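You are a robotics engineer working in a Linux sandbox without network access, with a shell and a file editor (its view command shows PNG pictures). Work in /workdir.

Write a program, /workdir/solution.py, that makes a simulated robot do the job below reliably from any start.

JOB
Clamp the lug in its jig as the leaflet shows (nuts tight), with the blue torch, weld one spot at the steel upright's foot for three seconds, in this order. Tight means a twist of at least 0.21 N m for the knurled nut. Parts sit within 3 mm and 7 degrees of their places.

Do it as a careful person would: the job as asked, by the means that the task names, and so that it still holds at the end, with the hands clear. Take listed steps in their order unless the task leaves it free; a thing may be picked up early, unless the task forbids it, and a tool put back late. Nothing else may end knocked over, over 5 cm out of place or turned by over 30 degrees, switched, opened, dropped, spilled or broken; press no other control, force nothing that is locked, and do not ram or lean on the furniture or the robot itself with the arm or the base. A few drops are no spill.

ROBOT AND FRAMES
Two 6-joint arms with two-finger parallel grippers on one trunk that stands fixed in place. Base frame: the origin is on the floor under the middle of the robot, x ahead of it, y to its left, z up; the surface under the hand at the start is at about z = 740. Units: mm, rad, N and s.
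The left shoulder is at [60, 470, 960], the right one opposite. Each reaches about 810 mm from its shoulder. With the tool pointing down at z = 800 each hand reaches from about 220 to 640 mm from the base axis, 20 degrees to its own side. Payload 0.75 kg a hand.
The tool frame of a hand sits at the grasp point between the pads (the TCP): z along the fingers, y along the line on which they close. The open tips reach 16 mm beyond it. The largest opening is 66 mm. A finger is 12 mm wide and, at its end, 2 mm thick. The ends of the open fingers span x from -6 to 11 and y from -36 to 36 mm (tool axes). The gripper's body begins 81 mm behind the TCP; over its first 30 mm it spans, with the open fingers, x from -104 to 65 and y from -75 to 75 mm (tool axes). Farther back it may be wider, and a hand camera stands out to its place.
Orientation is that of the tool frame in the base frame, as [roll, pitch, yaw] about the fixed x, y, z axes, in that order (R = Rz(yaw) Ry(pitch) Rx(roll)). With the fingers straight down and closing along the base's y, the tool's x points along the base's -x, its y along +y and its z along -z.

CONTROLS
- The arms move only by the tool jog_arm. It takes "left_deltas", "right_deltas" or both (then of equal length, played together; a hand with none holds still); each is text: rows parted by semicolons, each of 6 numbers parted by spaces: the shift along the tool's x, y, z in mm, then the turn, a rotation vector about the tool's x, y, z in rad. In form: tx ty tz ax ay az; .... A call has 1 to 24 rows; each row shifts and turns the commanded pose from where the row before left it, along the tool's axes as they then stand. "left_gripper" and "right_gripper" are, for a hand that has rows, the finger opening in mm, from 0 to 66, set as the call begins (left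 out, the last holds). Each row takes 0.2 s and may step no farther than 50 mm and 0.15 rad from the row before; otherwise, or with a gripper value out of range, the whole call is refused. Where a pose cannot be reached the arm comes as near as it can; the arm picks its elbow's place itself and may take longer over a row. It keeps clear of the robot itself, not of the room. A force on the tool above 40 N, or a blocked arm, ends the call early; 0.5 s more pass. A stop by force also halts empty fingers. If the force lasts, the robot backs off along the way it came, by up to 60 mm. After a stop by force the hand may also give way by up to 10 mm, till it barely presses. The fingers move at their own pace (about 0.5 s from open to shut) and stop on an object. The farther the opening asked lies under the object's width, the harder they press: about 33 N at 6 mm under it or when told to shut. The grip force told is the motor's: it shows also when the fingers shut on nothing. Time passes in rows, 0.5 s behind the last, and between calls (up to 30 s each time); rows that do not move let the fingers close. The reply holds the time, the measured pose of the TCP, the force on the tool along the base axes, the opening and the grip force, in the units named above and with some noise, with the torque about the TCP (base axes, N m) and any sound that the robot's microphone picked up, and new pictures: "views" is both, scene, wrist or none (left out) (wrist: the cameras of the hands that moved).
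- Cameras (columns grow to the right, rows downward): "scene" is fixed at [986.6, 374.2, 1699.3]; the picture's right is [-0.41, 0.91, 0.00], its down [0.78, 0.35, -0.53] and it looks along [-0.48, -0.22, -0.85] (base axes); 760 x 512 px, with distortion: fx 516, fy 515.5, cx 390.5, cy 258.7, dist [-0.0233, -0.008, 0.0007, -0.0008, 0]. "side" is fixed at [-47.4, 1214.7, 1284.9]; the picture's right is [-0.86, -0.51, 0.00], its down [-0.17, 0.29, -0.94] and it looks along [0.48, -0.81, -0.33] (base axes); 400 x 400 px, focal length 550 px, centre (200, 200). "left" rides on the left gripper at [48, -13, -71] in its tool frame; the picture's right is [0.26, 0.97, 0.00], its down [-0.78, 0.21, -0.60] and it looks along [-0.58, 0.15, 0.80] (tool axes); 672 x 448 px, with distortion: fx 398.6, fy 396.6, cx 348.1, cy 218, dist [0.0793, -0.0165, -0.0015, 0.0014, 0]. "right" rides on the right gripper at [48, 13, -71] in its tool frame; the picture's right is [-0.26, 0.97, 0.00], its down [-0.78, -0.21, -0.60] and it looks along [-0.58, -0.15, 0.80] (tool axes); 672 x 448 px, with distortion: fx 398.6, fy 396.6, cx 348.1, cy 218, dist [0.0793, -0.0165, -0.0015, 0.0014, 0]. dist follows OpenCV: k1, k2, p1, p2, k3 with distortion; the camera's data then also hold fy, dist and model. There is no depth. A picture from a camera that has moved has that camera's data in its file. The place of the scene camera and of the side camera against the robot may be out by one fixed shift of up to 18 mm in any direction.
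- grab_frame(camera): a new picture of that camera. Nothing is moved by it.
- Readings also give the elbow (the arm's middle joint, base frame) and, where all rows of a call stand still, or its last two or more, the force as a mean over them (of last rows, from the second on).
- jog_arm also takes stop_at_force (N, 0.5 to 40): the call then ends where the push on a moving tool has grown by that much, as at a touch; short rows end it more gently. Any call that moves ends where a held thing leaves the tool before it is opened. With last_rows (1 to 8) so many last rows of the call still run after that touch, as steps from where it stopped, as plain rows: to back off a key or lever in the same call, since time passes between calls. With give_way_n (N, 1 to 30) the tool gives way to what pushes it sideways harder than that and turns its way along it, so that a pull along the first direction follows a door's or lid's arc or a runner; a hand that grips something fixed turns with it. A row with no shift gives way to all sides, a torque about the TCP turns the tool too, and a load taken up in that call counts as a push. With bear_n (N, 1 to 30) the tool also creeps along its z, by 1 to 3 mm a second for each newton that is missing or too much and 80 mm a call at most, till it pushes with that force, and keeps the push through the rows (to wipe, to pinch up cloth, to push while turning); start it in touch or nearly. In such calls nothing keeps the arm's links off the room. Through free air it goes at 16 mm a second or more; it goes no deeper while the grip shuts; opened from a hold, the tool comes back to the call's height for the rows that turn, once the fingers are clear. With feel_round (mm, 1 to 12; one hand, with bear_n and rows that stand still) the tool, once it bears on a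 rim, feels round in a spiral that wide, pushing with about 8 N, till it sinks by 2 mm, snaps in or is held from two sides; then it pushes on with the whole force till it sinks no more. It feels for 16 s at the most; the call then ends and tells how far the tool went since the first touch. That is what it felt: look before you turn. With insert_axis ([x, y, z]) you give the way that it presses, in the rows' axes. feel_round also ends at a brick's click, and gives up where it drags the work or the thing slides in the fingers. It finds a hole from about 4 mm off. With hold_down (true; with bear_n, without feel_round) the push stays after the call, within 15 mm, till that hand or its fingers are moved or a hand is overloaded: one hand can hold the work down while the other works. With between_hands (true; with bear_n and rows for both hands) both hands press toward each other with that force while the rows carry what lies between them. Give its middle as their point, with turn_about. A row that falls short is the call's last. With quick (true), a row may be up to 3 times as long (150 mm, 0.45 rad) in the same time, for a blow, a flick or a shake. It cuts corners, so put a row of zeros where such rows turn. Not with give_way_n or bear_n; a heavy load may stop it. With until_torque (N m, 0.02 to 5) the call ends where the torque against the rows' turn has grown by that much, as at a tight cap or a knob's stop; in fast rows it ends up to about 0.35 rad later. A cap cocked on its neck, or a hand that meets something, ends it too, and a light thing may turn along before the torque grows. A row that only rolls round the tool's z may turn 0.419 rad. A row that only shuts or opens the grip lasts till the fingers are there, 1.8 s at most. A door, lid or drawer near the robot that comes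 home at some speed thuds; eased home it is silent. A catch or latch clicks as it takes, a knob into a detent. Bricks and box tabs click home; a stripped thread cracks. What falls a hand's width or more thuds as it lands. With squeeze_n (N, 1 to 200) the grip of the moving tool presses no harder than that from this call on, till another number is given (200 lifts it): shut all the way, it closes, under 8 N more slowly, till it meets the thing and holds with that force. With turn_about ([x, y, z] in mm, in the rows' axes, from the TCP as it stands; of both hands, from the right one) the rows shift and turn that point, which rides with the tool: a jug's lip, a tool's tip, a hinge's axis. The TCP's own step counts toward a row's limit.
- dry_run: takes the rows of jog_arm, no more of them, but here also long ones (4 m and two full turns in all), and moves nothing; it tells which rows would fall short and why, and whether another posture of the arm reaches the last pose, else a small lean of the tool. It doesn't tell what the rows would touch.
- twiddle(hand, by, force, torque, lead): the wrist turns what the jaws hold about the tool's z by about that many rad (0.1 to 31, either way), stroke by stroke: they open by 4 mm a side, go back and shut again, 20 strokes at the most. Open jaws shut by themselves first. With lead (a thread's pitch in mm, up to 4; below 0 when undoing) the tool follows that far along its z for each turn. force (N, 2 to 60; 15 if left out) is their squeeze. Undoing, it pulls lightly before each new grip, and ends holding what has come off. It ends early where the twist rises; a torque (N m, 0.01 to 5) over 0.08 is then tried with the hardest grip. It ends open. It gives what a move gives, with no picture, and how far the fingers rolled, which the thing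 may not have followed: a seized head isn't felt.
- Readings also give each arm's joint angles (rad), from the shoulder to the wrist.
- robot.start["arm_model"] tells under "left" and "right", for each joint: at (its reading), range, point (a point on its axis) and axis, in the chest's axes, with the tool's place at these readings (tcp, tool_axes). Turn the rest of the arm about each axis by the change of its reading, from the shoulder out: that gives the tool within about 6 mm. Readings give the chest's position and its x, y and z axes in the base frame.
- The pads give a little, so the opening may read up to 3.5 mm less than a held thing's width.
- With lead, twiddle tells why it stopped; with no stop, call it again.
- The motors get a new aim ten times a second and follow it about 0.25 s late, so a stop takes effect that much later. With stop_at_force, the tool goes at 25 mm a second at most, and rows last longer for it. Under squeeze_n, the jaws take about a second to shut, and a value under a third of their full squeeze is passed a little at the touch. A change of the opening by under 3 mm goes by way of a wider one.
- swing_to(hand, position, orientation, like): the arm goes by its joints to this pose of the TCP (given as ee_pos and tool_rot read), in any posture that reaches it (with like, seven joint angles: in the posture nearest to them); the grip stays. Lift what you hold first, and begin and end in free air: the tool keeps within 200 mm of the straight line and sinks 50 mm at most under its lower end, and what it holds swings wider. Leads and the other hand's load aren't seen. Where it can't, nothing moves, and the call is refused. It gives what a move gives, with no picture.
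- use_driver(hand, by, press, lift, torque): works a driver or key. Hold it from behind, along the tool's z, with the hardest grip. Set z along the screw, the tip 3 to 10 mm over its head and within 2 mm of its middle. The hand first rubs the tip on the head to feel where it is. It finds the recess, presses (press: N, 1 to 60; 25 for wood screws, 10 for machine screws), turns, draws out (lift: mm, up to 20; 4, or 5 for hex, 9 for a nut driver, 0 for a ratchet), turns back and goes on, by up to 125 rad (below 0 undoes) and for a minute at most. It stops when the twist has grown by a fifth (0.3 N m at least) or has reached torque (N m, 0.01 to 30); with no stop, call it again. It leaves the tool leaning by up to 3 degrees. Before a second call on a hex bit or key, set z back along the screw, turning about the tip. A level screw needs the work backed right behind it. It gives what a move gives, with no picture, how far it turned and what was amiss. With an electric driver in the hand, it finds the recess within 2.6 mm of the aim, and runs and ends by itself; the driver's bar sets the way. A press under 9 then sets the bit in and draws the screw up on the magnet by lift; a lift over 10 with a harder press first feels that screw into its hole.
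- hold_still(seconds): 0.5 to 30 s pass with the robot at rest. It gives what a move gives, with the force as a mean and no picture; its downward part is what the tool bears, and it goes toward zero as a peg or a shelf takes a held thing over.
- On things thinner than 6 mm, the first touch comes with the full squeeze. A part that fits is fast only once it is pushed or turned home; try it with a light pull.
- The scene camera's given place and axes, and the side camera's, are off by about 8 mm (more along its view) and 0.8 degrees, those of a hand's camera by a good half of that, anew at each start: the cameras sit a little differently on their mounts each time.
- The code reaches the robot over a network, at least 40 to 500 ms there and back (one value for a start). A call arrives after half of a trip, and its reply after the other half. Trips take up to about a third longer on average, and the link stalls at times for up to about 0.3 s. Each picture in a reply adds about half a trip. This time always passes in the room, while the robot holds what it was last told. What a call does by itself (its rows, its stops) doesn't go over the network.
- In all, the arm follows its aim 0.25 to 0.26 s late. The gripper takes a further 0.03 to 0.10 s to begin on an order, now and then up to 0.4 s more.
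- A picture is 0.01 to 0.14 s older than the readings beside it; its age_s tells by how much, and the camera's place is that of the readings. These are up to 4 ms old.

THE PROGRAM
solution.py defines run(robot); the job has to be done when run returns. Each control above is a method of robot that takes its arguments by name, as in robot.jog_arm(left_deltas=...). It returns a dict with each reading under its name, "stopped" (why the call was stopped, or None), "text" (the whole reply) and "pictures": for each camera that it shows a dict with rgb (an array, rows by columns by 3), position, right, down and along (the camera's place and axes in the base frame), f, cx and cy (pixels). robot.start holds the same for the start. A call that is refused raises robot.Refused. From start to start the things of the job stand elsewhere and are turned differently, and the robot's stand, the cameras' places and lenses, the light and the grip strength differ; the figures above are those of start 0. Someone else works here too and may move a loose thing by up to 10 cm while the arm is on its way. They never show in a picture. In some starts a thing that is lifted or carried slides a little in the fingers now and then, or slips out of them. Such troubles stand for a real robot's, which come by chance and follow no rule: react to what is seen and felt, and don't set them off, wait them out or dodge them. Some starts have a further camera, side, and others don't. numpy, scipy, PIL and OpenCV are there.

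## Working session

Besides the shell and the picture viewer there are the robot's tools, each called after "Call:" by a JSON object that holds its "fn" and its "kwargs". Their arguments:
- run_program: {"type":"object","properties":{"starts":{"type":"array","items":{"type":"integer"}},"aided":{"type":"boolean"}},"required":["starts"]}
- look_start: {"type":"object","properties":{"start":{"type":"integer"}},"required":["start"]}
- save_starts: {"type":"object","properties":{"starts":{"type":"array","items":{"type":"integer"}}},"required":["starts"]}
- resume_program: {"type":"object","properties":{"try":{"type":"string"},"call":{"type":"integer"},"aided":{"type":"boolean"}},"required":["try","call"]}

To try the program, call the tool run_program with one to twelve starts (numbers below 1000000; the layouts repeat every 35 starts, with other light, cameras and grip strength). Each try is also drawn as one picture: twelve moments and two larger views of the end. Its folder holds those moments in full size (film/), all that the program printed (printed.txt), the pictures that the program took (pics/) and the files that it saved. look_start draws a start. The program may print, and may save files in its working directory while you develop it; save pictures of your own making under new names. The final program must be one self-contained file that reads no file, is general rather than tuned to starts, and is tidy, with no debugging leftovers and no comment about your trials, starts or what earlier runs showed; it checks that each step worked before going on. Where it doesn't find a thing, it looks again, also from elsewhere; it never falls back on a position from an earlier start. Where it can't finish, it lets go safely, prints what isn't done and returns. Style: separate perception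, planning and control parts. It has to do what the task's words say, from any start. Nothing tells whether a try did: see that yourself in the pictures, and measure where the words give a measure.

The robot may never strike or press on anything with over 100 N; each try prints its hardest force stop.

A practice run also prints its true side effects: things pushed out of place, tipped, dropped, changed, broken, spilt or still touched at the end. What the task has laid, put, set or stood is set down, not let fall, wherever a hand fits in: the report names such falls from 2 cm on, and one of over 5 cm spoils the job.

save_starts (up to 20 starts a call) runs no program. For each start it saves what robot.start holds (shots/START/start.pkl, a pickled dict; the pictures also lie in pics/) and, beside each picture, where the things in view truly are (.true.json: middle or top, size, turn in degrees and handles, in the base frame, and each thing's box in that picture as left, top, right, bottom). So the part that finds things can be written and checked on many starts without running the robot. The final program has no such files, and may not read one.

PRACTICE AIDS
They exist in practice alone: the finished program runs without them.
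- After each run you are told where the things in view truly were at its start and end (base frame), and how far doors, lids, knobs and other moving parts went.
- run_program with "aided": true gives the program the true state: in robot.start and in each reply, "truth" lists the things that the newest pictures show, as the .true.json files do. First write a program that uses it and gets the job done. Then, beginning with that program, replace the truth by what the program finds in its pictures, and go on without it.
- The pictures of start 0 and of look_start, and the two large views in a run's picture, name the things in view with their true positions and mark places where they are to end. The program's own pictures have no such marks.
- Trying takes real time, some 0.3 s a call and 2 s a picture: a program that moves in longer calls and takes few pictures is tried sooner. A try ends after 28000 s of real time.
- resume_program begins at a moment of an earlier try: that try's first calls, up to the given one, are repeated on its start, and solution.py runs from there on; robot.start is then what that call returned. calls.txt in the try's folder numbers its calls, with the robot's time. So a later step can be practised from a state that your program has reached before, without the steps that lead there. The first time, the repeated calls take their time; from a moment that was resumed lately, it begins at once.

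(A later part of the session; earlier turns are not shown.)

```bash
cd /workdir; cat src/e_model.py src/f_bench.py
```

```text
# ======================================================================================
# Perception: where an arm truly is
# ======================================================================================

class Chain:
    """An arm's kinematics, for one posture or an array of them.

    The joints are: the waist's bearing, the upper arm's lean from the vertical, the elbow's bend,
    the forearm's roll, the wrist's bend and the tool's roll.
    """

    LOW = np.array([-2.0, -0.6, 0.30, -2.3, 0.22, -3.0])
    HIGH = np.array([2.0, 1.44, 2.6, 2.3, 2.15, 3.0])
    LEAN = 1.40  # the upper arm leans no farther; what it lacks to HIGH is made up by canting the hand
    OUTERMOST = np.array([(0, 75, -81), (0, -75, -81), (65, 0, -81), (-104, 0, -110), (0, 0, -200)], float)
    TRUNK_X = 192.0  # the robot keeps these points of its hands ahead of this

    def __init__(self, model, chest):
        points = np.array([model["point"][k] for k in (1, 3, 5)] + [model["tcp"]])
        self.shoulder = points[0] + np.round(chest)
        self.links = np.linalg.norm(np.diff(points, axis=0), axis=1)

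    def forward(self, q):
        forearm = turns(2, q[..., 0]) @ turns(1, q[..., 1] + q[..., 2])
        parts = (turns(2, q[..., 0]) @ turns(1, q[..., 1]), forearm,
                 forearm @ turns(2, q[..., 3]) @ turns(1, q[..., 4]) @ turns(2, q[..., 5]))
        T = np.zeros(q.shape[:-1] + (4, 4))
        T[..., :3, :3], T[..., 3, 3] = parts[2], 1
        T[..., :3, 3] = self.shoulder + sum(R[..., 2] * length for R, length in zip(parts, self.links))
        return T

    def joints(self, T):
        """The posture for a tool pose; for one out of reach the elbow comes out nearly straight."""
        upper, fore, hand = self.links
        x, y, z = np.moveaxis(T[..., :3, 3] - T[..., :3, 2] * hand - self.shoulder, -1, 0)
        waist = np.arctan2(y, x)
        elbow = np.arccos(np.clip((x * x + y * y + z * z - upper ** 2 - fore ** 2) / (2 * upper * fore), -1, 0.99))
        lean = np.arctan2(np.hypot(x, y), z) - np.arctan2(fore * np.sin(elbow), upper + fore * np.cos(elbow))
        M = np.swapaxes(turns(2, waist) @ turns(1, lean + elbow), -1, -2) @ T[..., :3, :3]
        return np.stack([waist, lean, elbow, np.arctan2(M[..., 1, 2], M[..., 0, 2]),
                         np.arccos(M[..., 2, 2].clip(-1, 1)), np.arctan2(M[..., 2, 1], -M[..., 2, 0])], -1)

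    def elbow(self, q):
        return self.shoulder + (turns(2, q[..., 0]) @ turns(1, q[..., 1]))[..., 2] * self.links[0]

    def margin(self, q):
        """How far (rad) a posture is from the nearest limit; the hand's room before the trunk counts as one."""
        x, _, z = np.moveaxis(apply_each(self.forward(q), self.OUTERMOST), -1, 0)
        room = (x - self.TRUNK_X + (z - 850).clip(0, 20)).min(-1)
        return np.minimum(np.minimum(q - self.LOW, self.HIGH - q).min(-1), room / 100)


def mismatch(A, B):
    """The shift and the turn, along the base's axes, that lead from poses A to poses B."""
    spin = Rotation.from_matrix(B[..., :3, :3] @ np.swapaxes(A[..., :3, :3], -1, -2)).as_rotvec()
    return np.concatenate([B[..., :3, 3] - A[..., :3, 3], spin], -1)


def nudged(T, step):
    return pose(T[:3, 3] + step[:3], Rotation.from_rotvec(step[3:]).as_matrix() @ T[:3, :3])


class Calibration:
    """Learns from sightings of the jig where the tool is at given readings.

    Its terms are the joints' offsets, the sag of shoulder and elbow, a shift and a turn of the base, and a shift
    of the tool. What they leave unexplained is spread smoothly over nearby postures.
    """

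    PRIOR = np.r_[np.radians([1.5, 1.0, 1.2, 3.0, 1.8, 2.2, 0.3, 0.3]), 11, 11, 0.7, 2, 0.5, 0.5, 0.7]
    REST = spread(0.7, 0.2)
    SMOOTH = np.array([0.6, 0.4, 0.6, 0.8, 0.7, 1.5])
    MEMORY = 60

    def __init__(self, chain):
        self.chain, self.terms, self.sightings = chain, np.zeros(len(self.PRIOR)), []
        self.origin = np.array([450.0, 0.0, 740.0])  # the world's origin in the base frame, until the jig is found

    def _base(self, terms):
        return rz(terms[11]) @ pose(terms[8:11] - self.origin)

    def _offsets(self, q, terms):
        sag = np.zeros_like(q)
        sag[..., 1], sag[..., 2] = terms[6] * np.sin(q[..., 1]), terms[7] * np.sin(q[..., 1] + q[..., 2])
        return terms[:6] + sag

    def _model(self, q, terms):
        return self._base(terms) @ self.chain.forward(q + self._offsets(q, terms)) @ pose(terms[12:])

    def _slopes(self, q):
        now = self._model(q, self.terms)
        return np.stack([mismatch(now, self._model(q, self.terms + d)).ravel() * 100
                         for d in np.diag(self.PRIOR) / 100], -1)

    def _kinship(self, a, b):
        near = np.exp(-0.5 * (((a[:, None] - b[None]) / self.SMOOTH) ** 2).sum(-1))
        return np.kron(near, np.diag(self.REST ** 2))

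    def add(self, q, tool, covariance):
        self.sightings.append((q, tool, 4 * covariance + np.diag(spread(0.15, 0.04) ** 2)))
        if len(self.sightings) > self.MEMORY:
            distances = [np.abs((s[0] - q) / self.SMOOTH).sum() for s in self.sightings[:-1]]
            del self.sightings[int(np.argmin(distances))]
        self.postures, tools, noises = map(np.array, zip(*self.sightings))
        rest = self._kinship(self.postures, self.postures) + block_diag(*noises)
        for _ in range(2):
            self.slopes = self._slopes(self.postures)
            self.factor = cho_factor(self.slopes @ self.slopes.T + rest)
            misses = mismatch(self._model(self.postures, self.terms), tools).ravel()
            self.pull = cho_solve(self.factor, misses + self.slopes @ (self.terms / self.PRIOR))
            self.terms = self.PRIOR * (self.slopes.T @ self.pull)

    def _rest(self, q):
        return self._kinship(q[None], self.postures) @ self.pull if self.sightings else np.zeros(6)

    def tool(self, q):
        return nudged(self._model(q, self.terms), self._rest(q))

    def limbs(self, q):
        """The tool's poses and the elbow's places for an array of postures."""
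        return self._model(q, self.terms), apply(self._base(self.terms), self.chain.elbow(q + self.terms[:6]))

    def doubt(self, q):
        """How far (mm, degrees) the tool may be from where it is thought to be."""
        slopes = self._slopes(q)
        covariance = slopes @ slopes.T + np.diag(self.REST ** 2)
        if self.sightings:
            link = slopes @ self.slopes.T + self._kinship(q[None], self.postures)
            covariance -= link @ cho_solve(self.factor, link.T)
        doubts = np.sqrt(np.diag(covariance))
        return doubts[:3].max(), np.degrees(doubts[3:].max())

    def rough_joints(self, tools):
        """The readings for tool poses, within a millimetre or two, and their margins."""
        true = self.chain.joints(inv(self._base(self.terms)) @ tools @ pose(-self.terms[12:]))
        q = true - self._offsets(true - self.terms[:6], self.terms)
        return q, np.minimum(self.chain.margin(q), true[..., 2] - Chain.LOW[2])

    def joints(self, tool):
        """The readings for one tool pose. At the end of its reach the hand is canted about the fingertips."""
        tool = nudged(tool, -self._rest(self.rough_joints(tool)[0]))
        pivot, cants = pose(apply(tool, PAD)) @ rz(bearing(tool[:3, 1])), np.linspace(-8, 8, 65)
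        postures = self.rough_joints(pivot @ ry(cants) @ inv(pivot) @ tool)[0]
        return postures[np.argmin(postures[:, 1].clip(Chain.LEAN) + 0.003 * abs(cants))]

    def margin(self, *tools):
        return np.min([self.rough_joints(tool)[1] for tool in tools], 0)


# ======================================================================================
# Perception: the things on the table
# ======================================================================================

WORK_AREA = np.array([[-280.0, -630.0], [290.0, 620.0]])
TALLEST = 125.0  # no thing in the work area reaches this high
SEEN, SURE = 0.45, 0.58  # the share of its edges that a thing has to show where it is expected, and elsewhere


class Thing(Body):
    """A thing whose frame rides on a second one: the fingertips, or a level frame that a set of things shares."""

    def __init__(self, kind, base, local=np.eye(4)):
        super().__init__(kind.shape, Frame(local, None, base))
        self.kind = kind

    @property
    def place(self):
        return self.frame.world

    @property
    def middle(self):
        return apply(self.place, self.shape.middle)

    def rest_at(self, place):
        base = pose(apply(place, self.shape.middle))
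        self.frame = Frame(inv(base) @ place, None, Frame(base))

    def sits_on(self, seat):
        """Whether it is in its place on the jig; a nut may still be at the top of its stud."""
        limits = spread([2, 2, 7.5], [5, 5, 8]) if self.kind is NUT else spread(2, 5)
        return any(np.all(abs(to_step(inv(seat) @ self.place @ twin)) < limits) for twin in self.kind.twins)


def new_set(kind):
    base = Frame(np.eye(4))
    return [Thing(member, base, local) for member, local in SETS[kind]]


def scatter(points, attitudes, blur, count):
    """Random poses: near one of the points, in one of the attitudes, and turned any way about the vertical."""
    places = CHANCE.choice(points, count) + CHANCE.normal(0, 1, (count, 3)) * blur
    return pose(places) @ rz(CHANCE.uniform(0, 360, count)) @ CHANCE.choice(np.array(attitudes), count)


def shown(fit, body=None, view=None, points=15, least=SEEN):
    share, count = fit.support(body, view)
    return share > least and count > points


def evidence(fit):
    share, count = fit.support()
    return (share - 0.4) * count ** 0.5


class Bench:
    """What is known of the jig and of the things around it."""

    def __init__(self):
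        self.jig = Thing(JIG, Frame(np.eye(4)))
        self.things = [self.jig]
        self.fixed = [self.jig]
        self.surveyed = False

    def loose(self, kind):
        return [t for t in self.things if t.kind is kind and t not in self.fixed]

    def fix(self, thing, seat):
        thing.rest_at(shift(*(thing.place - seat)[:2, 3].clip(-0.3, 0.3)) @ seat)
        self.fixed.append(thing)

    def besides(self, *things):
        return [t for t in self.things if t not in things]

    def set_of(self, thing):
        return [t for t in self.things if t.frame.parent is thing.frame.parent]

    def skyline(self, points, held):
        """How high the things near each point may reach."""
        heights = np.full(points.shape[:-1], 0.0 if self.surveyed else TALLEST)
        for thing in self.besides(held):
            near = np.linalg.norm(points[..., :2] - thing.place[:2, 3], axis=-1) < 1.3 * thing.shape.size + 30
            heights[near] = heights[near].clip(apply(thing.place, thing.shape.corners)[:, 2].max())
        return heights

    def _with_hiders(self, things):
        return things + [Body(t.shape, t.frame, 0) for t in self.besides(*things)
                         if any(apart(t.place, other.place)[0] < t.shape.size + 110 for other in things)]

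    def find_jig(self, view):
        """Where the tool that took a view is in the jig's frame, if the view shows the jig."""
        ahead = pose(view.at_height([view.centre * [1, 0.6]], 0)[0])
        place = hunt([view], JIG.shape, ahead @ from_step(step_grid([170, 170, 0, 0, 0, 18], [10, 10, 1, 1, 1, 4.5])))[0]
        view.frame = Frame(inv(place) @ view.frame.world, spread([40, 40, 15], 5))
        search([view], [self.jig], view.frame, step_grid([6, 6, 18, 0, 0, 3], [2, 2, 3, 1, 1, 1]), 6)
        fit = Fit([view], [self.jig], (16, 12, 8, 6, 4, 3))
        show(fit, "find_jig"); note("find_jig", "%.2f %d" % fit.support())  #DBG
        return view.frame.world if shown(fit, points=120, least=SURE) else None

    def _clues(self, view, kind, height):
        """Places on the table worth a closer look: patches of a kind's colour or, for bare steel, edges."""
        mask = view.tinted(kind.tint) if kind.tint else view.edge_maps(2).max(0) > 0.35
        mask = (mask & (view.sight == View.FAR)).astype(np.uint8)
        for known in self.things:
            corners = apply(known.place, known.shape.corners + 3 * unit(known.shape.corners - known.shape.middle))
            if known.kind is kind and view.depths(corners).min() > 20:
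                cv2.fillConvexPoly(mask, cv2.convexHull(view.project(corners).astype(np.int32)), 0)
        if not mask.any():
            return np.zeros((0, 3))
        if kind.tint:
            _, _, stats, centres = cv2.connectedComponentsWithStats(mask)
            points = view.at_height(centres[1:], height)
            extents = np.sqrt(stats[1:, cv2.CC_STAT_AREA]) * view.depths(points) / view.focal[0] / kind.shape.radius
            points = points[(extents > 0.3) & (extents < 2.5)]
        else:
            points = view.at_height(np.argwhere(mask)[:, ::-1], height)
        near = np.linalg.norm(points - view.camera[:3, 3], axis=1) < 340 + 3 * kind.shape.radius
        return points[near & np.all(points[:, :2] == points[:, :2].clip(*WORK_AREA), 1)] * [1, 1, 0]

    def _choose(self, views, members, places, level):
        """Put a set of things where its first one, at one of the places, fits the views best. Gives that fit."""
        first, base, options = members[0], members[0].frame.parent, []
        rivals = [t for t in self.besides(first) if t.kind is first.kind]
        for place in [*places, None]:
            place = max(options, key=lambda option: option[0])[1] if place is None else place
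            if len(members) == 1:
                first.rest_at(place)
                base = first.frame.parent
            base.local = base.expected = place @ inv(first.frame.local)
            base.sigma = spread([20, 20, 3], [0.5, 0.5, 20]) if level else spread(20, 20)
            for view in views[:-1]:
                view.frame = Frame(view.frame.expected, spread(1.5, 0.3))
            fit = Fit(views, self._with_hiders(members), (8, 5, 3))
            options.append((evidence(fit) - 100 * any(np.linalg.norm(t.middle - first.middle) < 12 for t in rivals), place))
            base.sigma, base.expected = None, base.local
        show(fit, first.kind.name); note("choose", first.kind.name, six(first.place), ["%.2f %d" % fit.support(None, v) for v in views], np.array([o[0] for o in options[:-1]]).round(1), versus(first))  #DBG
        return fit

    def spot(self, view, members, fallen):
        """Look for a set of things, or for one that may lie any way up. Gives the share of it that is in sight."""
        kind = members[0].kind
        attitudes = [kind.shape.resting(rest) for rest in kind.rests] if fallen else [SETS[kind][0][1]]
        clues = self._clues(view, kind, apply(attitudes[0], kind.shape.middle)[2] + 5)
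        if not len(clues):
            return 0.0
        blur = [min(25, 0.3 * kind.shape.radius)] * 2 + [6 * fallen]
        guesses = scatter(clues + [0, 0, 6 * fallen], attitudes, blur, 12000 if kind.tint else 50000)
        fit = self._choose([view], members, hunt([view], kind.shape, guesses, not fallen), not fallen)
        points = apply(members[0].place, kind.shape.edges[:, :3])
        in_sight = view.shows(view.project(points), view.depths(points)).mean()
        return in_sight * (shown(fit, members[0], points=25) and shown(fit, least=SURE))

    def examine(self, views, thing):
        """Measure, from several sides, how a thing lies that may be in any attitude. Tells whether it is there."""
        shape = thing.shape
        attitudes = from_step(CHANCE.normal(0, 0.2, (200, 6)))[:, None] @ np.array(thing.kind.rests)
        guesses = scatter([thing.middle], attitudes.reshape(-1, 4, 4) @ pose(-shape.middle), [4, 4, 7], 15000)
        fit = self._choose(views, [thing], [thing.place, *hunt(views, shape, guesses, False)], False)
        return shown(fit, least=SURE) and all(shown(fit, view=view, points=0) for view in views[-2:])

    def refit_hold(self, views, arm):
        """Find a thing that has slid or turned far in the fingers."""
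        steps = step_grid([16, 0, 16, 0, 100, 0], [2, 1, 2, 1, 5, 1])
        guesses = views[arm].frame.world @ pose(PAD) @ from_step(steps) @ pose(-PAD) @ arm.hold
        views = {other: view for other, view in views.items() if other is not arm} | {arm: views[arm]}
        places = hunt(views.values(), arm.held.shape, guesses, False)
        if shown(self._choose(list(views.values()), [arm.held], [arm.held.place, *places], False)):
            arm.hold = inv(views[arm].frame.world) @ arm.held.place

    def locate(self, view, thing, span, least=SEEN):
        """Measure a resting thing anew, as the arm that took the view finds it. Tells whether it is there."""
        members, base = self.set_of(thing), thing.frame.parent
        bodies, before = self._with_hiders(members), (thing.frame, base.local, thing.frame.local)
        is_round = thing.kind is NUT and abs(thing.place[2, 2]) > 0.95
        twist = 0 if is_round else span * 35 / max(t.shape.radius for t in members)
        base.sigma = spread([20, 20, 2.5], [0.5, 0.5, 0.05 + 3 * twist])
        steps = step_grid([span, span, 3, 0, 0, twist], [span / 8, span / 8, 3, 1, 1, twist / 4 + 0.01])
        search([view], bodies, base, steps, 5)
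        if len(members) > 1 and thing.kind is not BOARD:
            thing.frame.sigma = spread([2, 1, 0.3], 0.7)
        fit = Fit([view], bodies, (8, 6, 4, 3))
        base.sigma = thing.frame.sigma = None
        show(fit, thing.kind.name); note("locate", thing.kind.name, six(thing.place), "moved", deg(mismatch(before[1] @ before[2], thing.place)), "%.2f %d" % fit.support(thing), "%.2f %d" % fit.support(), versus(thing))  #DBG
        if thing.kind in (CLAMP, PLATE) and len(members) == 1:  # only their holes tell their ends apart
            fit = self._choose([view], members, [thing.place, thing.place @ rz(180)], True)
        if shown(fit, thing) and shown(fit, least=least):
            return True
        thing.frame, base.local, thing.frame.local = before
        return False

    def confirm(self, views, thing, seat):
        """Measure a thing that should rest on a seat. Tells whether it does."""
        fit = self.watch(views, self.fixed, thing)
        note("SET", thing.kind.name, thing.sits_on(seat), "%.2f %d" % fit.support(thing), deg(mismatch(seat, thing.place)))  #DBG
        return shown(fit, thing) and thing.sits_on(seat)

    @staticmethod
    def glow(view):
        """How bright the reddest spot at the corner is."""
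        u, v = view.project(CORNER[None])[0]
        rows, columns = np.ogrid[:view.sight.shape[0], :view.sight.shape[1]]
        near = np.hypot(columns - u, rows - v) < 14 * view.focal[0] / view.depths(CORNER)
        red, _, blue = np.moveaxis(cv2.GaussianBlur(view.rgb, (0, 0), 1).astype(float), -1, 0)
        return (near * (red > 1.15 * blue) * red).max()

    def watch(self, views, anchors, unsure=None, learn=True):
        """Place the arms' cameras by things at rest, and with them what the hands hold and one thing that may have moved.

        `views` maps arms to their views. With `learn`, sightings of the jig go into the arms' calibration.
        """
        held = [arm.held for arm in views if arm.held]
        for arm, view in views.items():
            if arm.held:
                arm.held.frame = Frame(pose(-PAD) @ arm.hold, None, Frame(pose(PAD), None, view.frame))
        bodies = self._with_hiders(anchors + held + [unsure] * (unsure is not None))
        for arm, view in views.items():
            mm, degrees = arm.calibration.doubt(arm.q)
            view.frame.sigma = spread(1.5 * mm + 0.7, 1.5 * degrees + 0.15)
            if mm > 2.5 or degrees > 0.7:
                spans = np.repeat([min(12, 3 * mm), min(10, 3 * degrees)], 3)
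                search([view], bodies, view.frame, step_grid(spans, np.maximum(spans / [1, 1, 1, 6, 6, 3], 1)), 12, anchors)
            search([view], bodies, view.frame, step_grid([3, 3, 4, 1.5, 1.5, 2], [1.5, 1.5, 2, 0.75, 0.75, 1]), 4, anchors)
        slips = [(thing.frame.parent, spread([3, 0.4, 3], [1, 8, 1]), step_grid([6, 0, 6, 0, 14, 0], [1, 1, 1, 1, 2, 1]))
                 for thing in held]
        if unsure:
            slips.append((unsure.frame, spread([2, 2, 6], [2, 2, 0.1 if unsure.kind is NUT else 4]),
                          step_grid([3, 3, 10, 0, 0, 0], [1] * 6)))
        for frame, sigma, steps in slips:
            frame.sigma = sigma
            search(views.values(), bodies, frame, steps, 4, held + [unsure] * (unsure is not None))
        fit = Fit(list(views.values()), bodies, (8, 6, 4, 3))
        for arm, view in views.items():
            tool = view.frame.world
            if learn and shown(fit, self.jig, view, 60) and shown(fit, None, view):
                axes = np.kron(np.eye(2), tool[:3, :3])
                arm.calibration.add(arm.q, tool, axes @ view.frame.covariance @ axes.T)
            if arm.held:
                arm.hold = inv(tool) @ arm.held.place
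            note("watch", arm.hand, "moved", deg(mismatch(view.frame.expected, tool)), ["%.2f %d" % fit.support(t, view) for t in [anchors[0], None] + held + [unsure] * (unsure is not None)], "F", arm.force)  #DBG
        for t in held + [unsure] * (unsure is not None): note("   ", t.kind.name, six(t.place), "slip", six(inv(t.frame.parent.expected) @ t.frame.parent.local), versus(t))  #DBG
        show(fit, "watch")  #DBG
        for frame in [view.frame for view in views.values()] + [slip[0] for slip in slips]:
            frame.sigma = None
        return fit
```

```bash
cd /workdir; cat src/g_plan.py
```

```text
# ======================================================================================
# Planning: hand poses and the room around them
# ======================================================================================

OPEN = 66.0
STANDOFF = 13.0  # from the nozzle to the corner
LEANS = np.array([0, 10, 20, 28, 35, 41, 45, 49, 55, 62, 70, 80, 90])
TABLE_EDGE = -185.0  # its x on the robot's side
STROKE_STEP = 6  # degrees between the poses of a hand that turns a nut
MOVE_COST = 1.5  # of taking a thing and setting it down, on top of the strain at both ends


class Trouble(Exception):
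    """A step that did not work, or that can't be done."""


def hand_at(heading, lean, flipped):
    """The tool pose that pinches at the origin, its fingers leaning from straight down toward a heading.

    A flipped hand has its camera on the heading's side.
    """
    return rz(heading) @ ry(180 - lean) @ rz(180 * flipped) @ pose(-PAD)


# The tool's poses on the torch: of the hand that holds it, and of the one that squeezes its trigger from the side.
HOLDS = np.array([TORCH.pinches[0].frame @ hand_at(0, lean, flipped) for lean in (0, 15, 30) for flipped in (0, 1)])
SQUEEZES = np.array([shift(4, 0, 1) @ rx(cant) @ rz(heading) @ rx(90) @ hand_at(0, 90, flipped)
                     for heading in range(-130, -69, 15) for cant in (0, 6, 12) for flipped in (0, 1)])


def backed(tools, mm):
    return tools @ shift(z=-mm)


def opening_for(pinch):
    return min(OPEN, pinch.width + pinch.spare)


@functools.cache
def grasps_of(kind):
    """The tool's poses on a thing, and the pinch of each."""
    grasps = [(pinch.frame @ hand_at(0, lean, flipped), pinch) for pinch in kind.pinches
              for lean in np.union1d(LEANS, -LEANS) if abs(lean) <= pinch.lean for flipped in (0, 1)]
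    return [np.array(column) for column in zip(*grasps)]


def hand_points(gap):
    """Points on the outside of a hand, in the tool frame."""
    finger = [np.linspace(FINGER[a], FINGER[b], 5) for a, b in FINGER_LINES[1:2] + FINGER_LINES[3:5]]
    finger += [[(25, 8, -49), (25, 28, -49), (-30, 8, -63), (-30, 30, -63)]]
    half = np.vstack([np.vstack(finger) + [0, gap / 2, 0], HAND_BODY, [(x, 42 + gap / 2, -81) for x in (22, -6, -35)]])
    return np.vstack([half, half * [1, -1, 1]])


def room_at(points, things):
    """How far points are from the nearest of the things, up to 50 mm."""
    room = np.full(points.shape[:-1], 50.0)
    for thing in things:
        near = np.linalg.norm(points - thing.place[:3, 3], axis=-1) < thing.shape.size + 50
        for prism in thing.shape.prisms if near.any() else ():
            room[near] = np.minimum(room[near], prism.distance(apply(inv(thing.place @ prism.place), points[near])))
    return room


def clearance(tools, gap, things):
    """For each tool pose, the room between the hand and the table, the things or the work area's bounds.

    Parts of the hand far from the fingertips count as nearer than they are.
    """
    local = hand_points(gap)
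    points = apply_each(tools, local)
    x, y, z = np.moveaxis(points, -1, 0)
    tips = apply_each(tools, PAD[None])
    far_bound = np.maximum(140, tips[..., 0] + 60 - 0.5 * tips[..., 2].clip(50)) + 0.3 * z
    near_bound = WORK_AREA[0, 0] - (z - 120).clip(0, 100)
    room = np.min([z, room_at(points, things), y - WORK_AREA[0, 1], far_bound - x, x - near_bound], 0)
    return (room - 0.06 * np.linalg.norm((local - PAD)[:, ::2], axis=1)).min(-1)


def arm_balls(arm, postures, gap):
    """Balls (x, y, z, radius) that hold the hand and the forearm, for each posture."""
    finger = np.array([(3, 2, 10, 8), (2, 6, -10, 14), (0, 13, -35, 22), (0, 20, -62, 30)]) + [0, gap / 2, 0, 0]
    half = np.vstack([finger, (-5, 45, -100, 35)])
    local = np.vstack([half, half * [1, -1, 1, 1], (52, 0, -82, 30), (-82, 0, -112, 42)]
                      + [(0, 0, z, 45) for z in (-110, -155, -200)])
    tools, elbows = arm.calibration.limbs(postures)
    hand = apply_each(tools, local[:, :3])
    forearm = hand[..., -1:, :] + (elbows[..., None, :] - hand[..., -1:, :]) * np.linspace(0.2, 1, 5)[:, None]
    centres = np.concatenate([hand, forearm], -2)
    return np.concatenate([centres, np.r_[local[:, 3], [42] * 5][:, None] + 0 * centres[..., :1]], -1)


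def room_between(a, b):
    """The room between two sets of balls."""
    a, b = a[..., :, None, :], b[..., None, :, :]
    return (np.linalg.norm(a[..., :3] - b[..., :3], axis=-1) - a[..., 3] - b[..., 3]).min((-1, -2))


def within_reach(arm, tool):
    """The posture for a tool pose, drawn in toward the shoulder where the elbow would be nearly straight."""
    tools, elbow = arm.calibration.limbs(arm.calibration.rough_joints(tool)[0])
    inward = unit((elbow - backed(tools, arm.chain.links[2])[:3, 3]) * [1, 1, 0])
    postures = arm.calibration.rough_joints(np.array([pose(inward * mm) @ tool for mm in range(0, 200, 5)]))[0]
    return postures[np.argmax((postures[:, 2] > 0.42) & (postures[:, 1] < Chain.LEAN))].clip(Chain.LOW, Chain.HIGH)


def rest_posture(arm):
    """Drawn back before its own shoulder, out of the other arm's way."""
    return np.array([0.0, -0.12, 2.0, 0.0, 1.26, np.clip(arm.wanted[5], -2.6, 2.6)])


def eye_poses(arm, target, elevations, distances, things=(), floor=TALLEST):
    """Tool poses from which an arm's camera sees a point: the poses, their postures and the joints' margins."""
    tools = []
    for azimuth, elevation, distance, flipped in itertools.product(range(0, 360, 15), elevations, distances, (0, 1)):
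        tool = hand_at(azimuth + 180, 90 - elevation + (22 if flipped else -22), flipped)
        tool[:3, 3] = target + apply(rz(azimuth) @ ry(-elevation), (distance, 0, 0)) - tool[:3, :3] @ arm.mount[:3, 3]
        tools.append(tool)
    postures, margins = arm.calibration.rough_joints(tools := np.array(tools))
    good = (margins > 0.12) & (abs(postures[:, 3]) < 1.75) & (apply_each(tools, hand_points(OPEN))[..., 2].min(1) > floor)
    good[good] = clearance(tools[good], OPEN, things) > 20
    return tools[good], postures[good], margins[good]


# ======================================================================================
# Planning: the steps of the job
# ======================================================================================

@dataclass
class Move:
    """One arm takes a thing with a grasp (the tool's pose on it) and sets it down at a goal."""
    cost: float
    arm: object = None
    thing: Thing = None
    grasp: np.ndarray = None
    pinch: Pinch = None  # without one the thing is held askew, and may turn in the fingers
    goal: np.ndarray = None
    final: bool = False


def best(moves):
    return min(moves, key=lambda move: move.cost, default=Move(np.inf))


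def strain(arm, tools, rise):
    """How hard it is for an arm to work at each tool pose, to come down on it from `rise`, and to see what it does."""
    margin = arm.calibration.margin(tools)
    near = tools[margin > 0]
    margin[margin > 0] = arm.calibration.margin(near, backed(near, 35), shift(z=rise) @ near)
    level_gaze = 1 + tools[..., 2, :3] @ arm.mount[:3, 2]
    return np.where(margin > 0, 0.1 / (margin.clip(0, 0.3) + 0.02) + 0.25 * level_gaze + abs(tools[..., 2, 1]), np.inf)


def cheapest_way(strains, costs):
    """The way of a thing from place 0 to place 1, given the strain of each grasp (columns) at each place (rows).

    Gives its cost, its places and its first grasp.
    """
    left = np.where(np.arange(len(strains)) == 1, 0, np.inf)
    for _ in range(5):
        onward = strains + left[:, None]
        totals = strains + onward.min(0) + costs
        left = np.minimum(left, totals.min(1))
    way = [0]
    while way[-1] != 1 and left[0] < np.inf:
        way.append(onward[:, totals[way[-1]].argmin()].argmin())
    return left[0], way, totals[0].argmin()


def weld_places():
    """The torch's poses with its nozzle pointing into the corner, and how awkward each is.

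    The farther a torch is both swung and rolled, the more it tends to turn in the fingers.
    """
    yaws, pitches, rolls = np.mgrid[20:161:5, -5:31:5, -50:51:5].reshape(3, -1)
    places = rz(yaws) @ ry(pitches) @ rx(rolls) @ pose(-NOZZLE[:3, 3])
    aims = places[:, :3, :3] @ NOZZLE[:3, 2]
    places = pose(CORNER - STANDOFF * unit(aims + unit([0, 1, -1]))) @ places
    along, across = abs(aims[:, 0]), abs(bearing(aims.T[1:]) + 45)
    costs = 0.4 * along + 0.012 * across + abs((90 - yaws) * np.sin(np.radians(rolls))) / 25
    apt = (along < 0.5) & (across < 14)
    return places[apt], costs[apt]


class Planner:
    def __init__(self, bench, arms):
        self.bench, self.arms = bench, arms

    def route(self, arm, end):
        """The postures on an arm's way to another: up, over the things, and down."""
        ends = arm.calibration.limbs(np.array([arm.wanted, end]))[0]
        local = hand_points(OPEN)
        if arm.held:
            local = np.vstack([local, apply(arm.hold, arm.held.shape.corners)])
        lowest = apply_each(ends, local)[..., 2].min(1)
        for height in range(70, 260, 20):
            stops = [within_reach(arm, shift(z=height - low) @ tool) if low < height else q
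                     for low, tool, q in zip(lowest, ends, (arm.wanted, end))]
            points = apply_each(arm.calibration.limbs(np.linspace(*stops, 20))[0], local)
            if np.all(points[..., 2] > self.bench.skyline(points, arm.held) + 30):
                break
        return stops + [end]

    def overlook(self, arm, target, distance):
        """A posture from which the arm looks down on a point as steeply as it can, if there is one."""
        tools, postures, margins = eye_poses(arm, target, (88, 75, 62, 50), (distance,))
        steepness = (apply_each(tools, arm.mount[None, :3, 3])[:, 0, 2] - target[2]) / distance
        scores = steepness + 0.3 * margins.clip(0, 0.3) - 0.04 * np.abs(postures - arm.q).sum(1)
        return postures[scores.argmax()] if len(scores) else None

    def around(self, arm, thing):
        """Three postures from which the arm sees a thing from different sides, the steepest last."""
        tools, postures, _ = eye_poses(arm, thing.middle, (80, 60, 42), (170, 210, 260), self.bench.things, 50)
        if not len(tools):
            return []
        cameras = apply_each(tools, arm.mount[None, :3, 3])[:, 0]
        hidden = [any(t.hides(camera, thing.middle[None]) for t in self.bench.besides(thing)) for camera in cameras]
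        ways, costs = unit(cameras - thing.middle), np.linalg.norm(cameras - thing.middle, axis=1) / 400 + hidden
        chosen = [np.argmin(costs - ways[:, 2])]
        for _ in range(2):
            chosen.append(np.argmin(costs + (ways @ ways[chosen].T).max(1)))
        return postures[chosen[::-1]]

    def side_view(self, arm, way, whim=0.0):
        """A posture from which the arm sees the upright, with its camera lying a given way from it."""
        tools, postures, _ = eye_poses(arm, CORNER + [0, 10, 15], (35, 45, 55), (190, 220), self.bench.things, 80)
        ways = unit(apply_each(tools, arm.mount[None, :3, 3])[:, 0] - CORNER)
        return postures[np.argmax(ways @ unit(way) + CHANCE.uniform(0, whim, len(ways)))]

    def lesson(self, arm):
        """The posture from which a sighting of the jig would teach the arm's calibration most."""
        sure = bool(arm.calibration.sightings)
        _, postures, margins = eye_poses(arm, (0, 0, JIG_TOP), (80, 68, 56, 45), (230, 260) if sure else (300,))
        postures = postures[margins > min(0.25, np.median(margins))]
        doubts = np.array([arm.calibration.doubt(q) for q in postures]) @ [1, 3] * sure
        return postures[np.argmax(np.log(doubts + 1) - 0.12 * np.abs(postures - arm.q).sum(1))]

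    def viewpoint(self, helper, worker, tools, target):
        """A posture from which the helper sees `target`, a thing, while the worker takes the poses `tools`.

        It should look from the worker's side, as the worker's own camera can't.
        """
        side = tools[0][:3, 0 if abs(tools[0][2, 1]) > 0.7 else 1]
        things = self.bench.besides(worker.held) + [target]
        points = apply(target.place, target.shape.edges[::1 + len(target.shape.edges) // 60, :3] * [1, 1, 0.6])
        middle = target.place[:3, 3]
        eyes, postures, margins = eye_poses(helper, middle, (25, 38, 52), (190, 240, 300), things, 0)
        busy = arm_balls(worker, worker.calibration.rough_joints(np.array(tools))[0], OPEN).reshape(-1, 4)
        cameras = apply_each(eyes, helper.mount[None, :3, 3])[:, 0]
        distances = np.linalg.norm(cameras - middle, axis=1)
        scores = (0.5 + np.abs(unit(cameras - middle) @ side)) * (190 / distances) * (0.7 + margins.clip(0, 0.3))
        options = []
        for k in np.argsort(-scores):
            if len(options) < 25 and room_between(arm_balls(helper, postures[k], OPEN), busy) > 25:
                stops = [helper.wanted] + self.route(helper, postures[k])
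                way = np.vstack([np.linspace(a, b, 6) for a, b in itertools.pairwise(stops)])
                if room_between(arm_balls(helper, way, OPEN), busy).min() > 20:
                    free = hand_blocks(cameras[k], points - cameras[k], tools[0], OPEN, HAND_HULLS) > 1
                    for thing in self.bench.besides(worker.held):
                        free &= ~thing.hides(cameras[k], points)
                    options.append((scores[k] * free.mean() ** 2, k))
        return postures[max(options)[1]] if options else None

    def _strains(self, kind, places, things=None, taking=False):
        """For each place, twin, arm and grasp, the strain; with `things`, also that of a tight fit between them."""
        grasps, pinches = grasps_of(kind)
        tools = (places[:, None] @ np.array(kind.twins))[:, :, None] @ grasps
        apt = (tools[..., 2, 2] < -0.4) & (abs(tools[..., 2, 1]) < (0.7 if taking else 0.1))
        apt |= (tools[..., 2, 2] < 0.05) & [pinch.level for pinch in pinches]
        strains = np.full(apt.shape + (2,), np.inf, np.float32)
        strains[apt] = np.stack([strain(arm, tools[apt], kind.entry + 25) for arm in self.arms], -1)
        for pinch in kind.pinches if things else ():
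            apt = np.isfinite(strains.min(-1)) & (pinches == pinch)
            path = [tools[apt], backed(tools[apt], 25), backed(tools[apt], 50), shift(z=25) @ tools[apt]]
            room = np.min([clearance(tools[apt], pinch.width, things), *clearance(np.array(path), opening_for(pinch), things)], 0)
            strains[apt] += np.where(room > -2 * taking, 0.15 * (2.5 - room).clip(0) - room.clip(None, 0), np.inf)[:, None]
        return np.concatenate([strains[..., 0], strains[..., 1]], -1)

    def _free_spots(self, thing, rests):
        """Poses in which a thing could rest on the table beside the jig."""
        cells = np.moveaxis(np.mgrid[-400:400:4, -400:400:4, 8:60:20], 0, -1)
        free = (room_at(cells, self.bench.besides(thing)) > 9).all(-1) & (cells[..., 0, 0] > TABLE_EDGE + 10)
        spots = pose(CHANCE.uniform((-140, -200, 0), (80, 300, 0), (20000, 3))) @ rz(CHANCE.uniform(0, 360, 20000))
        spots = spots @ CHANCE.choice(np.array([thing.shape.resting(rest) for rest in rests]), len(spots))
        for point in itertools.product(*np.linspace(thing.shape.corners.min(0), thing.shape.corners.max(0), 6).T):
            spots = spots[free[tuple(np.round(apply_each(spots, np.array([point]))[:, 0, :2].T / 4 + 100).astype(int))]]
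        return spots[:int(2000 * len(rests) / len(thing.kind.twins) ** 0.6)]

    def _first_move(self, thing, seat, spots, whim):
        """The first move of the cheapest way to the seat, which may lead over the spots."""
        kind, others = thing.kind, self.bench.besides(thing)
        (grasps, pinches), places = grasps_of(kind), np.array([thing.place, seat, *spots])
        checked = {0: self._strains(kind, places[:1], others, taking=True)[0],
                   1: self._strains(kind, seat @ rz([0, -40] if kind is NUT else [0]), others).max(0) * 2}
        strains = np.vstack([self._strains(kind, places[k:k + 50]).min(1) for k in range(0, len(places), 50)])
        costs = np.tile([pinch.cost for pinch in pinches], 2) + MOVE_COST + CHANCE.uniform(0, whim, 2 * len(grasps))
        while True:
            strains[list(checked)] = [row.min(0) for row in checked.values()]
            cost, way, choice = cheapest_way(strains, costs)
            if cost == np.inf or len(checked) > 300:
                return Move(np.inf)
            if set(way) <= set(checked):
                break
            checked |= {k: self._strains(kind, places[k:k + 1], others)[0] for k in way if k not in checked}
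        here, there = (kind.twins[checked[k][:, choice].argmin()] for k in way[:2])
        side, k = divmod(choice, len(grasps))
        return Move(cost, self.arms[side], thing, here @ grasps[k], pinches[k], places[way[1]] @ there @ inv(here),
                    way[1] == 1)

    def put_aside(self, arm, thing, grasp):
        """The move that sets a thing down nearby, the same way up, where it is easy to take again."""
        rests = [rest @ twin for rest in thing.kind.rests for twin in thing.kind.twins]
        spots = self._free_spots(thing, [max(rests, key=lambda rest: rest[2, :3] @ thing.place[2, :3])])[:600]
        costs = strain(arm, spots @ grasp, 40) + np.linalg.norm(spots[:, :3, 3] - thing.place[:3, 3], axis=1) / 500
        costs[clearance(shift(z=3) @ spots @ grasp, OPEN, self.bench.besides(thing)) < 0] = np.inf
        costs += [self._strains(thing.kind, spot @ rz([-30, 30])).min((1, 2)).mean().clip(0, 9) if cost < np.inf else 0
                  for spot, cost in zip(spots, costs)]
        return Move(costs.min(), arm, thing, grasp, None, spots[costs.argmin()])

    def _tug(self, arm, thing, whim):
        """A move that brings a thing nearer which no hand can take squarely."""
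        skews, leans, flips = np.array(list(itertools.product(range(-40, 41, 5), [*LEANS, *-LEANS], (0, 1)))).T
        grasps = np.array([pinch.frame @ hand_at(skews, leans, flips) for pinch in thing.kind.pinches if pinch.width < 35])
        costs = strain(arm, thing.place @ grasps, 40) + abs(skews) / 25 + CHANCE.uniform(0, whim, grasps.shape[:2])
        costs += np.linalg.norm(apply_each(grasps, PAD[None])[..., 0, :] - thing.shape.middle, axis=-1) / 15
        costs[clearance(thing.place @ grasps, OPEN, self.bench.besides(thing)) < 0] = np.inf
        move = self.put_aside(arm, thing, grasps.reshape(-1, 4, 4)[costs.argmin()])
        move.cost += costs.min()
        return move

    def next_move(self, things, seat, whim):
        """How to bring one of the things to the seat, or else to a spot from where that is easier.

        Up to `whim` is added at random to the cost of each grasp, so that one that failed isn't tried for ever.
        """
        kind = things[0].kind
        move = best(self._first_move(thing, seat, [], whim) for thing in things)
        for rests, bearable in ((kind.rests[:1], 6), (kind.rests, 16)):
            if move.cost > bearable:
                move = best([move] + [self._first_move(t, seat, self._free_spots(t, rests), whim) for t in things])
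        if move.cost == np.inf and kind is CLAMP:
            move = best(self._tug(arm, thing, whim) for thing in things for arm in self.arms)
        if move.cost == np.inf:
            raise Trouble(f"no hand can bring the {kind.name} to its seat")
        return move

    def strokes(self, nut):
        """The arm, and the hand's poses on the nut, for the longest clockwise stroke."""
        options, headings = [], np.arange(360, -360, -STROKE_STEP)
        for arm, lean, flipped in itertools.product(self.arms, LEANS[LEANS < 60], (0, 1)):
            grasps = shift(z=8) @ hand_at(headings, lean, flipped)
            tools = shift(*nut.place[:2, 3], PLATE_TOP + 12) @ grasps
            postures, margins = arm.calibration.rough_joints(tools)
            good = (margins > 0.07) & (np.abs(postures - np.roll(postures, 1, 0)).max(1) < 0.4)
            good &= clearance(tools, opening_for(NUT.pinches[0]), self.bench.besides(nut)) > 1.5
            for run in np.split(np.arange(len(headings)), np.flatnonzero(~good)):
                spare = max(0, len(run) - 26) // 2
                options.append((min(len(run) - 2, 24) * (1 - lean / 110), arm, grasps[run[1 + spare:len(run) - spare]]))
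        score, arm, grasps = max(options, key=lambda option: option[0])
        if score < 1:
            raise Trouble("no hand can turn the nut")
        return arm, grasps

    def _weld_at(self, place, torch, holder, holds):
        """The easiest way for the hands to work the torch at a place: its move, and the pose on its trigger."""
        other, (pinch,) = self.arms[holder is self.arms[0]], TORCH.pinches
        holding, squeezing = place @ holds, place @ SQUEEZES
        reach = np.minimum(holder.calibration.margin(holding, shift(0, -25, 25) @ holding)[:, None],
                           other.calibration.margin(squeezing, backed(squeezing, 70)))
        if not np.any(reach > 0.05):
            return Move(np.inf), None
        balls = [arm_balls(arm, arm.calibration.rough_joints(tools)[0], gap)
                 for arm, tools, gap in ((holder, holding, pinch.width), (other, squeezing, OPEN))]
        room = np.minimum(room_between(balls[0][:, None], balls[1][None]) / 14,
                          clearance(squeezing, OPEN, self.bench.besides(torch)) / 25)
        ease = np.minimum(reach / 0.25, room).clip(None, 1)
        costs = np.where(ease > 0.2, 1 - ease + 0.1 * SQUEEZES[:, 0, 0] + abs(SQUEEZES[:, 1, 1]), np.inf)
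        i, j = np.unravel_index(costs.argmin(), costs.shape)
        return Move(costs[i, j], holder, torch, holds[i], pinch, place), SQUEEZES[j]

    def weld(self, torch, whim=0.0):
        """The move that aims the torch at the corner, and the other hand's pose on the torch's trigger.

        A torch that is in a hand already keeps its grasp and, as far as it can, its attitude.
        """
        places, costs = weld_places()
        holders = {arm: inv(arm.hold)[None] for arm in self.arms if arm.held is torch}
        if holders:
            costs = 0.3 * costs + 2 * np.linalg.norm(mismatch(torch.place, places)[:, 3:], axis=1)
        else:
            holders = {arm: HOLDS[arm.calibration.margin(torch.place @ HOLDS) > 0.08] for arm in self.arms}
        costs = costs + CHANCE.uniform(0, whim, len(costs))
        chosen = Move(np.inf), None
        for k, holder in itertools.product(np.argsort(costs), holders):
            if costs[k] < chosen[0].cost and len(holders[holder]):
                move, squeeze = self._weld_at(places[k], torch, holder, holders[holder])
                move.cost += costs[k]
                chosen = min(chosen, (move, squeeze), key=lambda option: option[0].cost)
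        if chosen[0].cost == np.inf:
            raise Trouble("the hands can't work the torch at the corner")
        return chosen


def sweep(side):
    """Points that cover the work area, those on one side (the sign of y) first."""
    half = [(-20, 190), (-20, 430), (-130, 480), (-130, 300), (-130, 130), (120, 130), (120, 300), (120, 480)]
    return [(x, y * side) for x, y in half] + [(0, 0)] + [(x, -y * side) for x, y in half]


def sweep_from(point):
    """A point, others around it, and then the whole work area."""
    return [point[:2], *circle(*point[:2], 150, 4), *sorted(sweep(1), key=lambda xy: np.linalg.norm(xy - point[:2]))]
```

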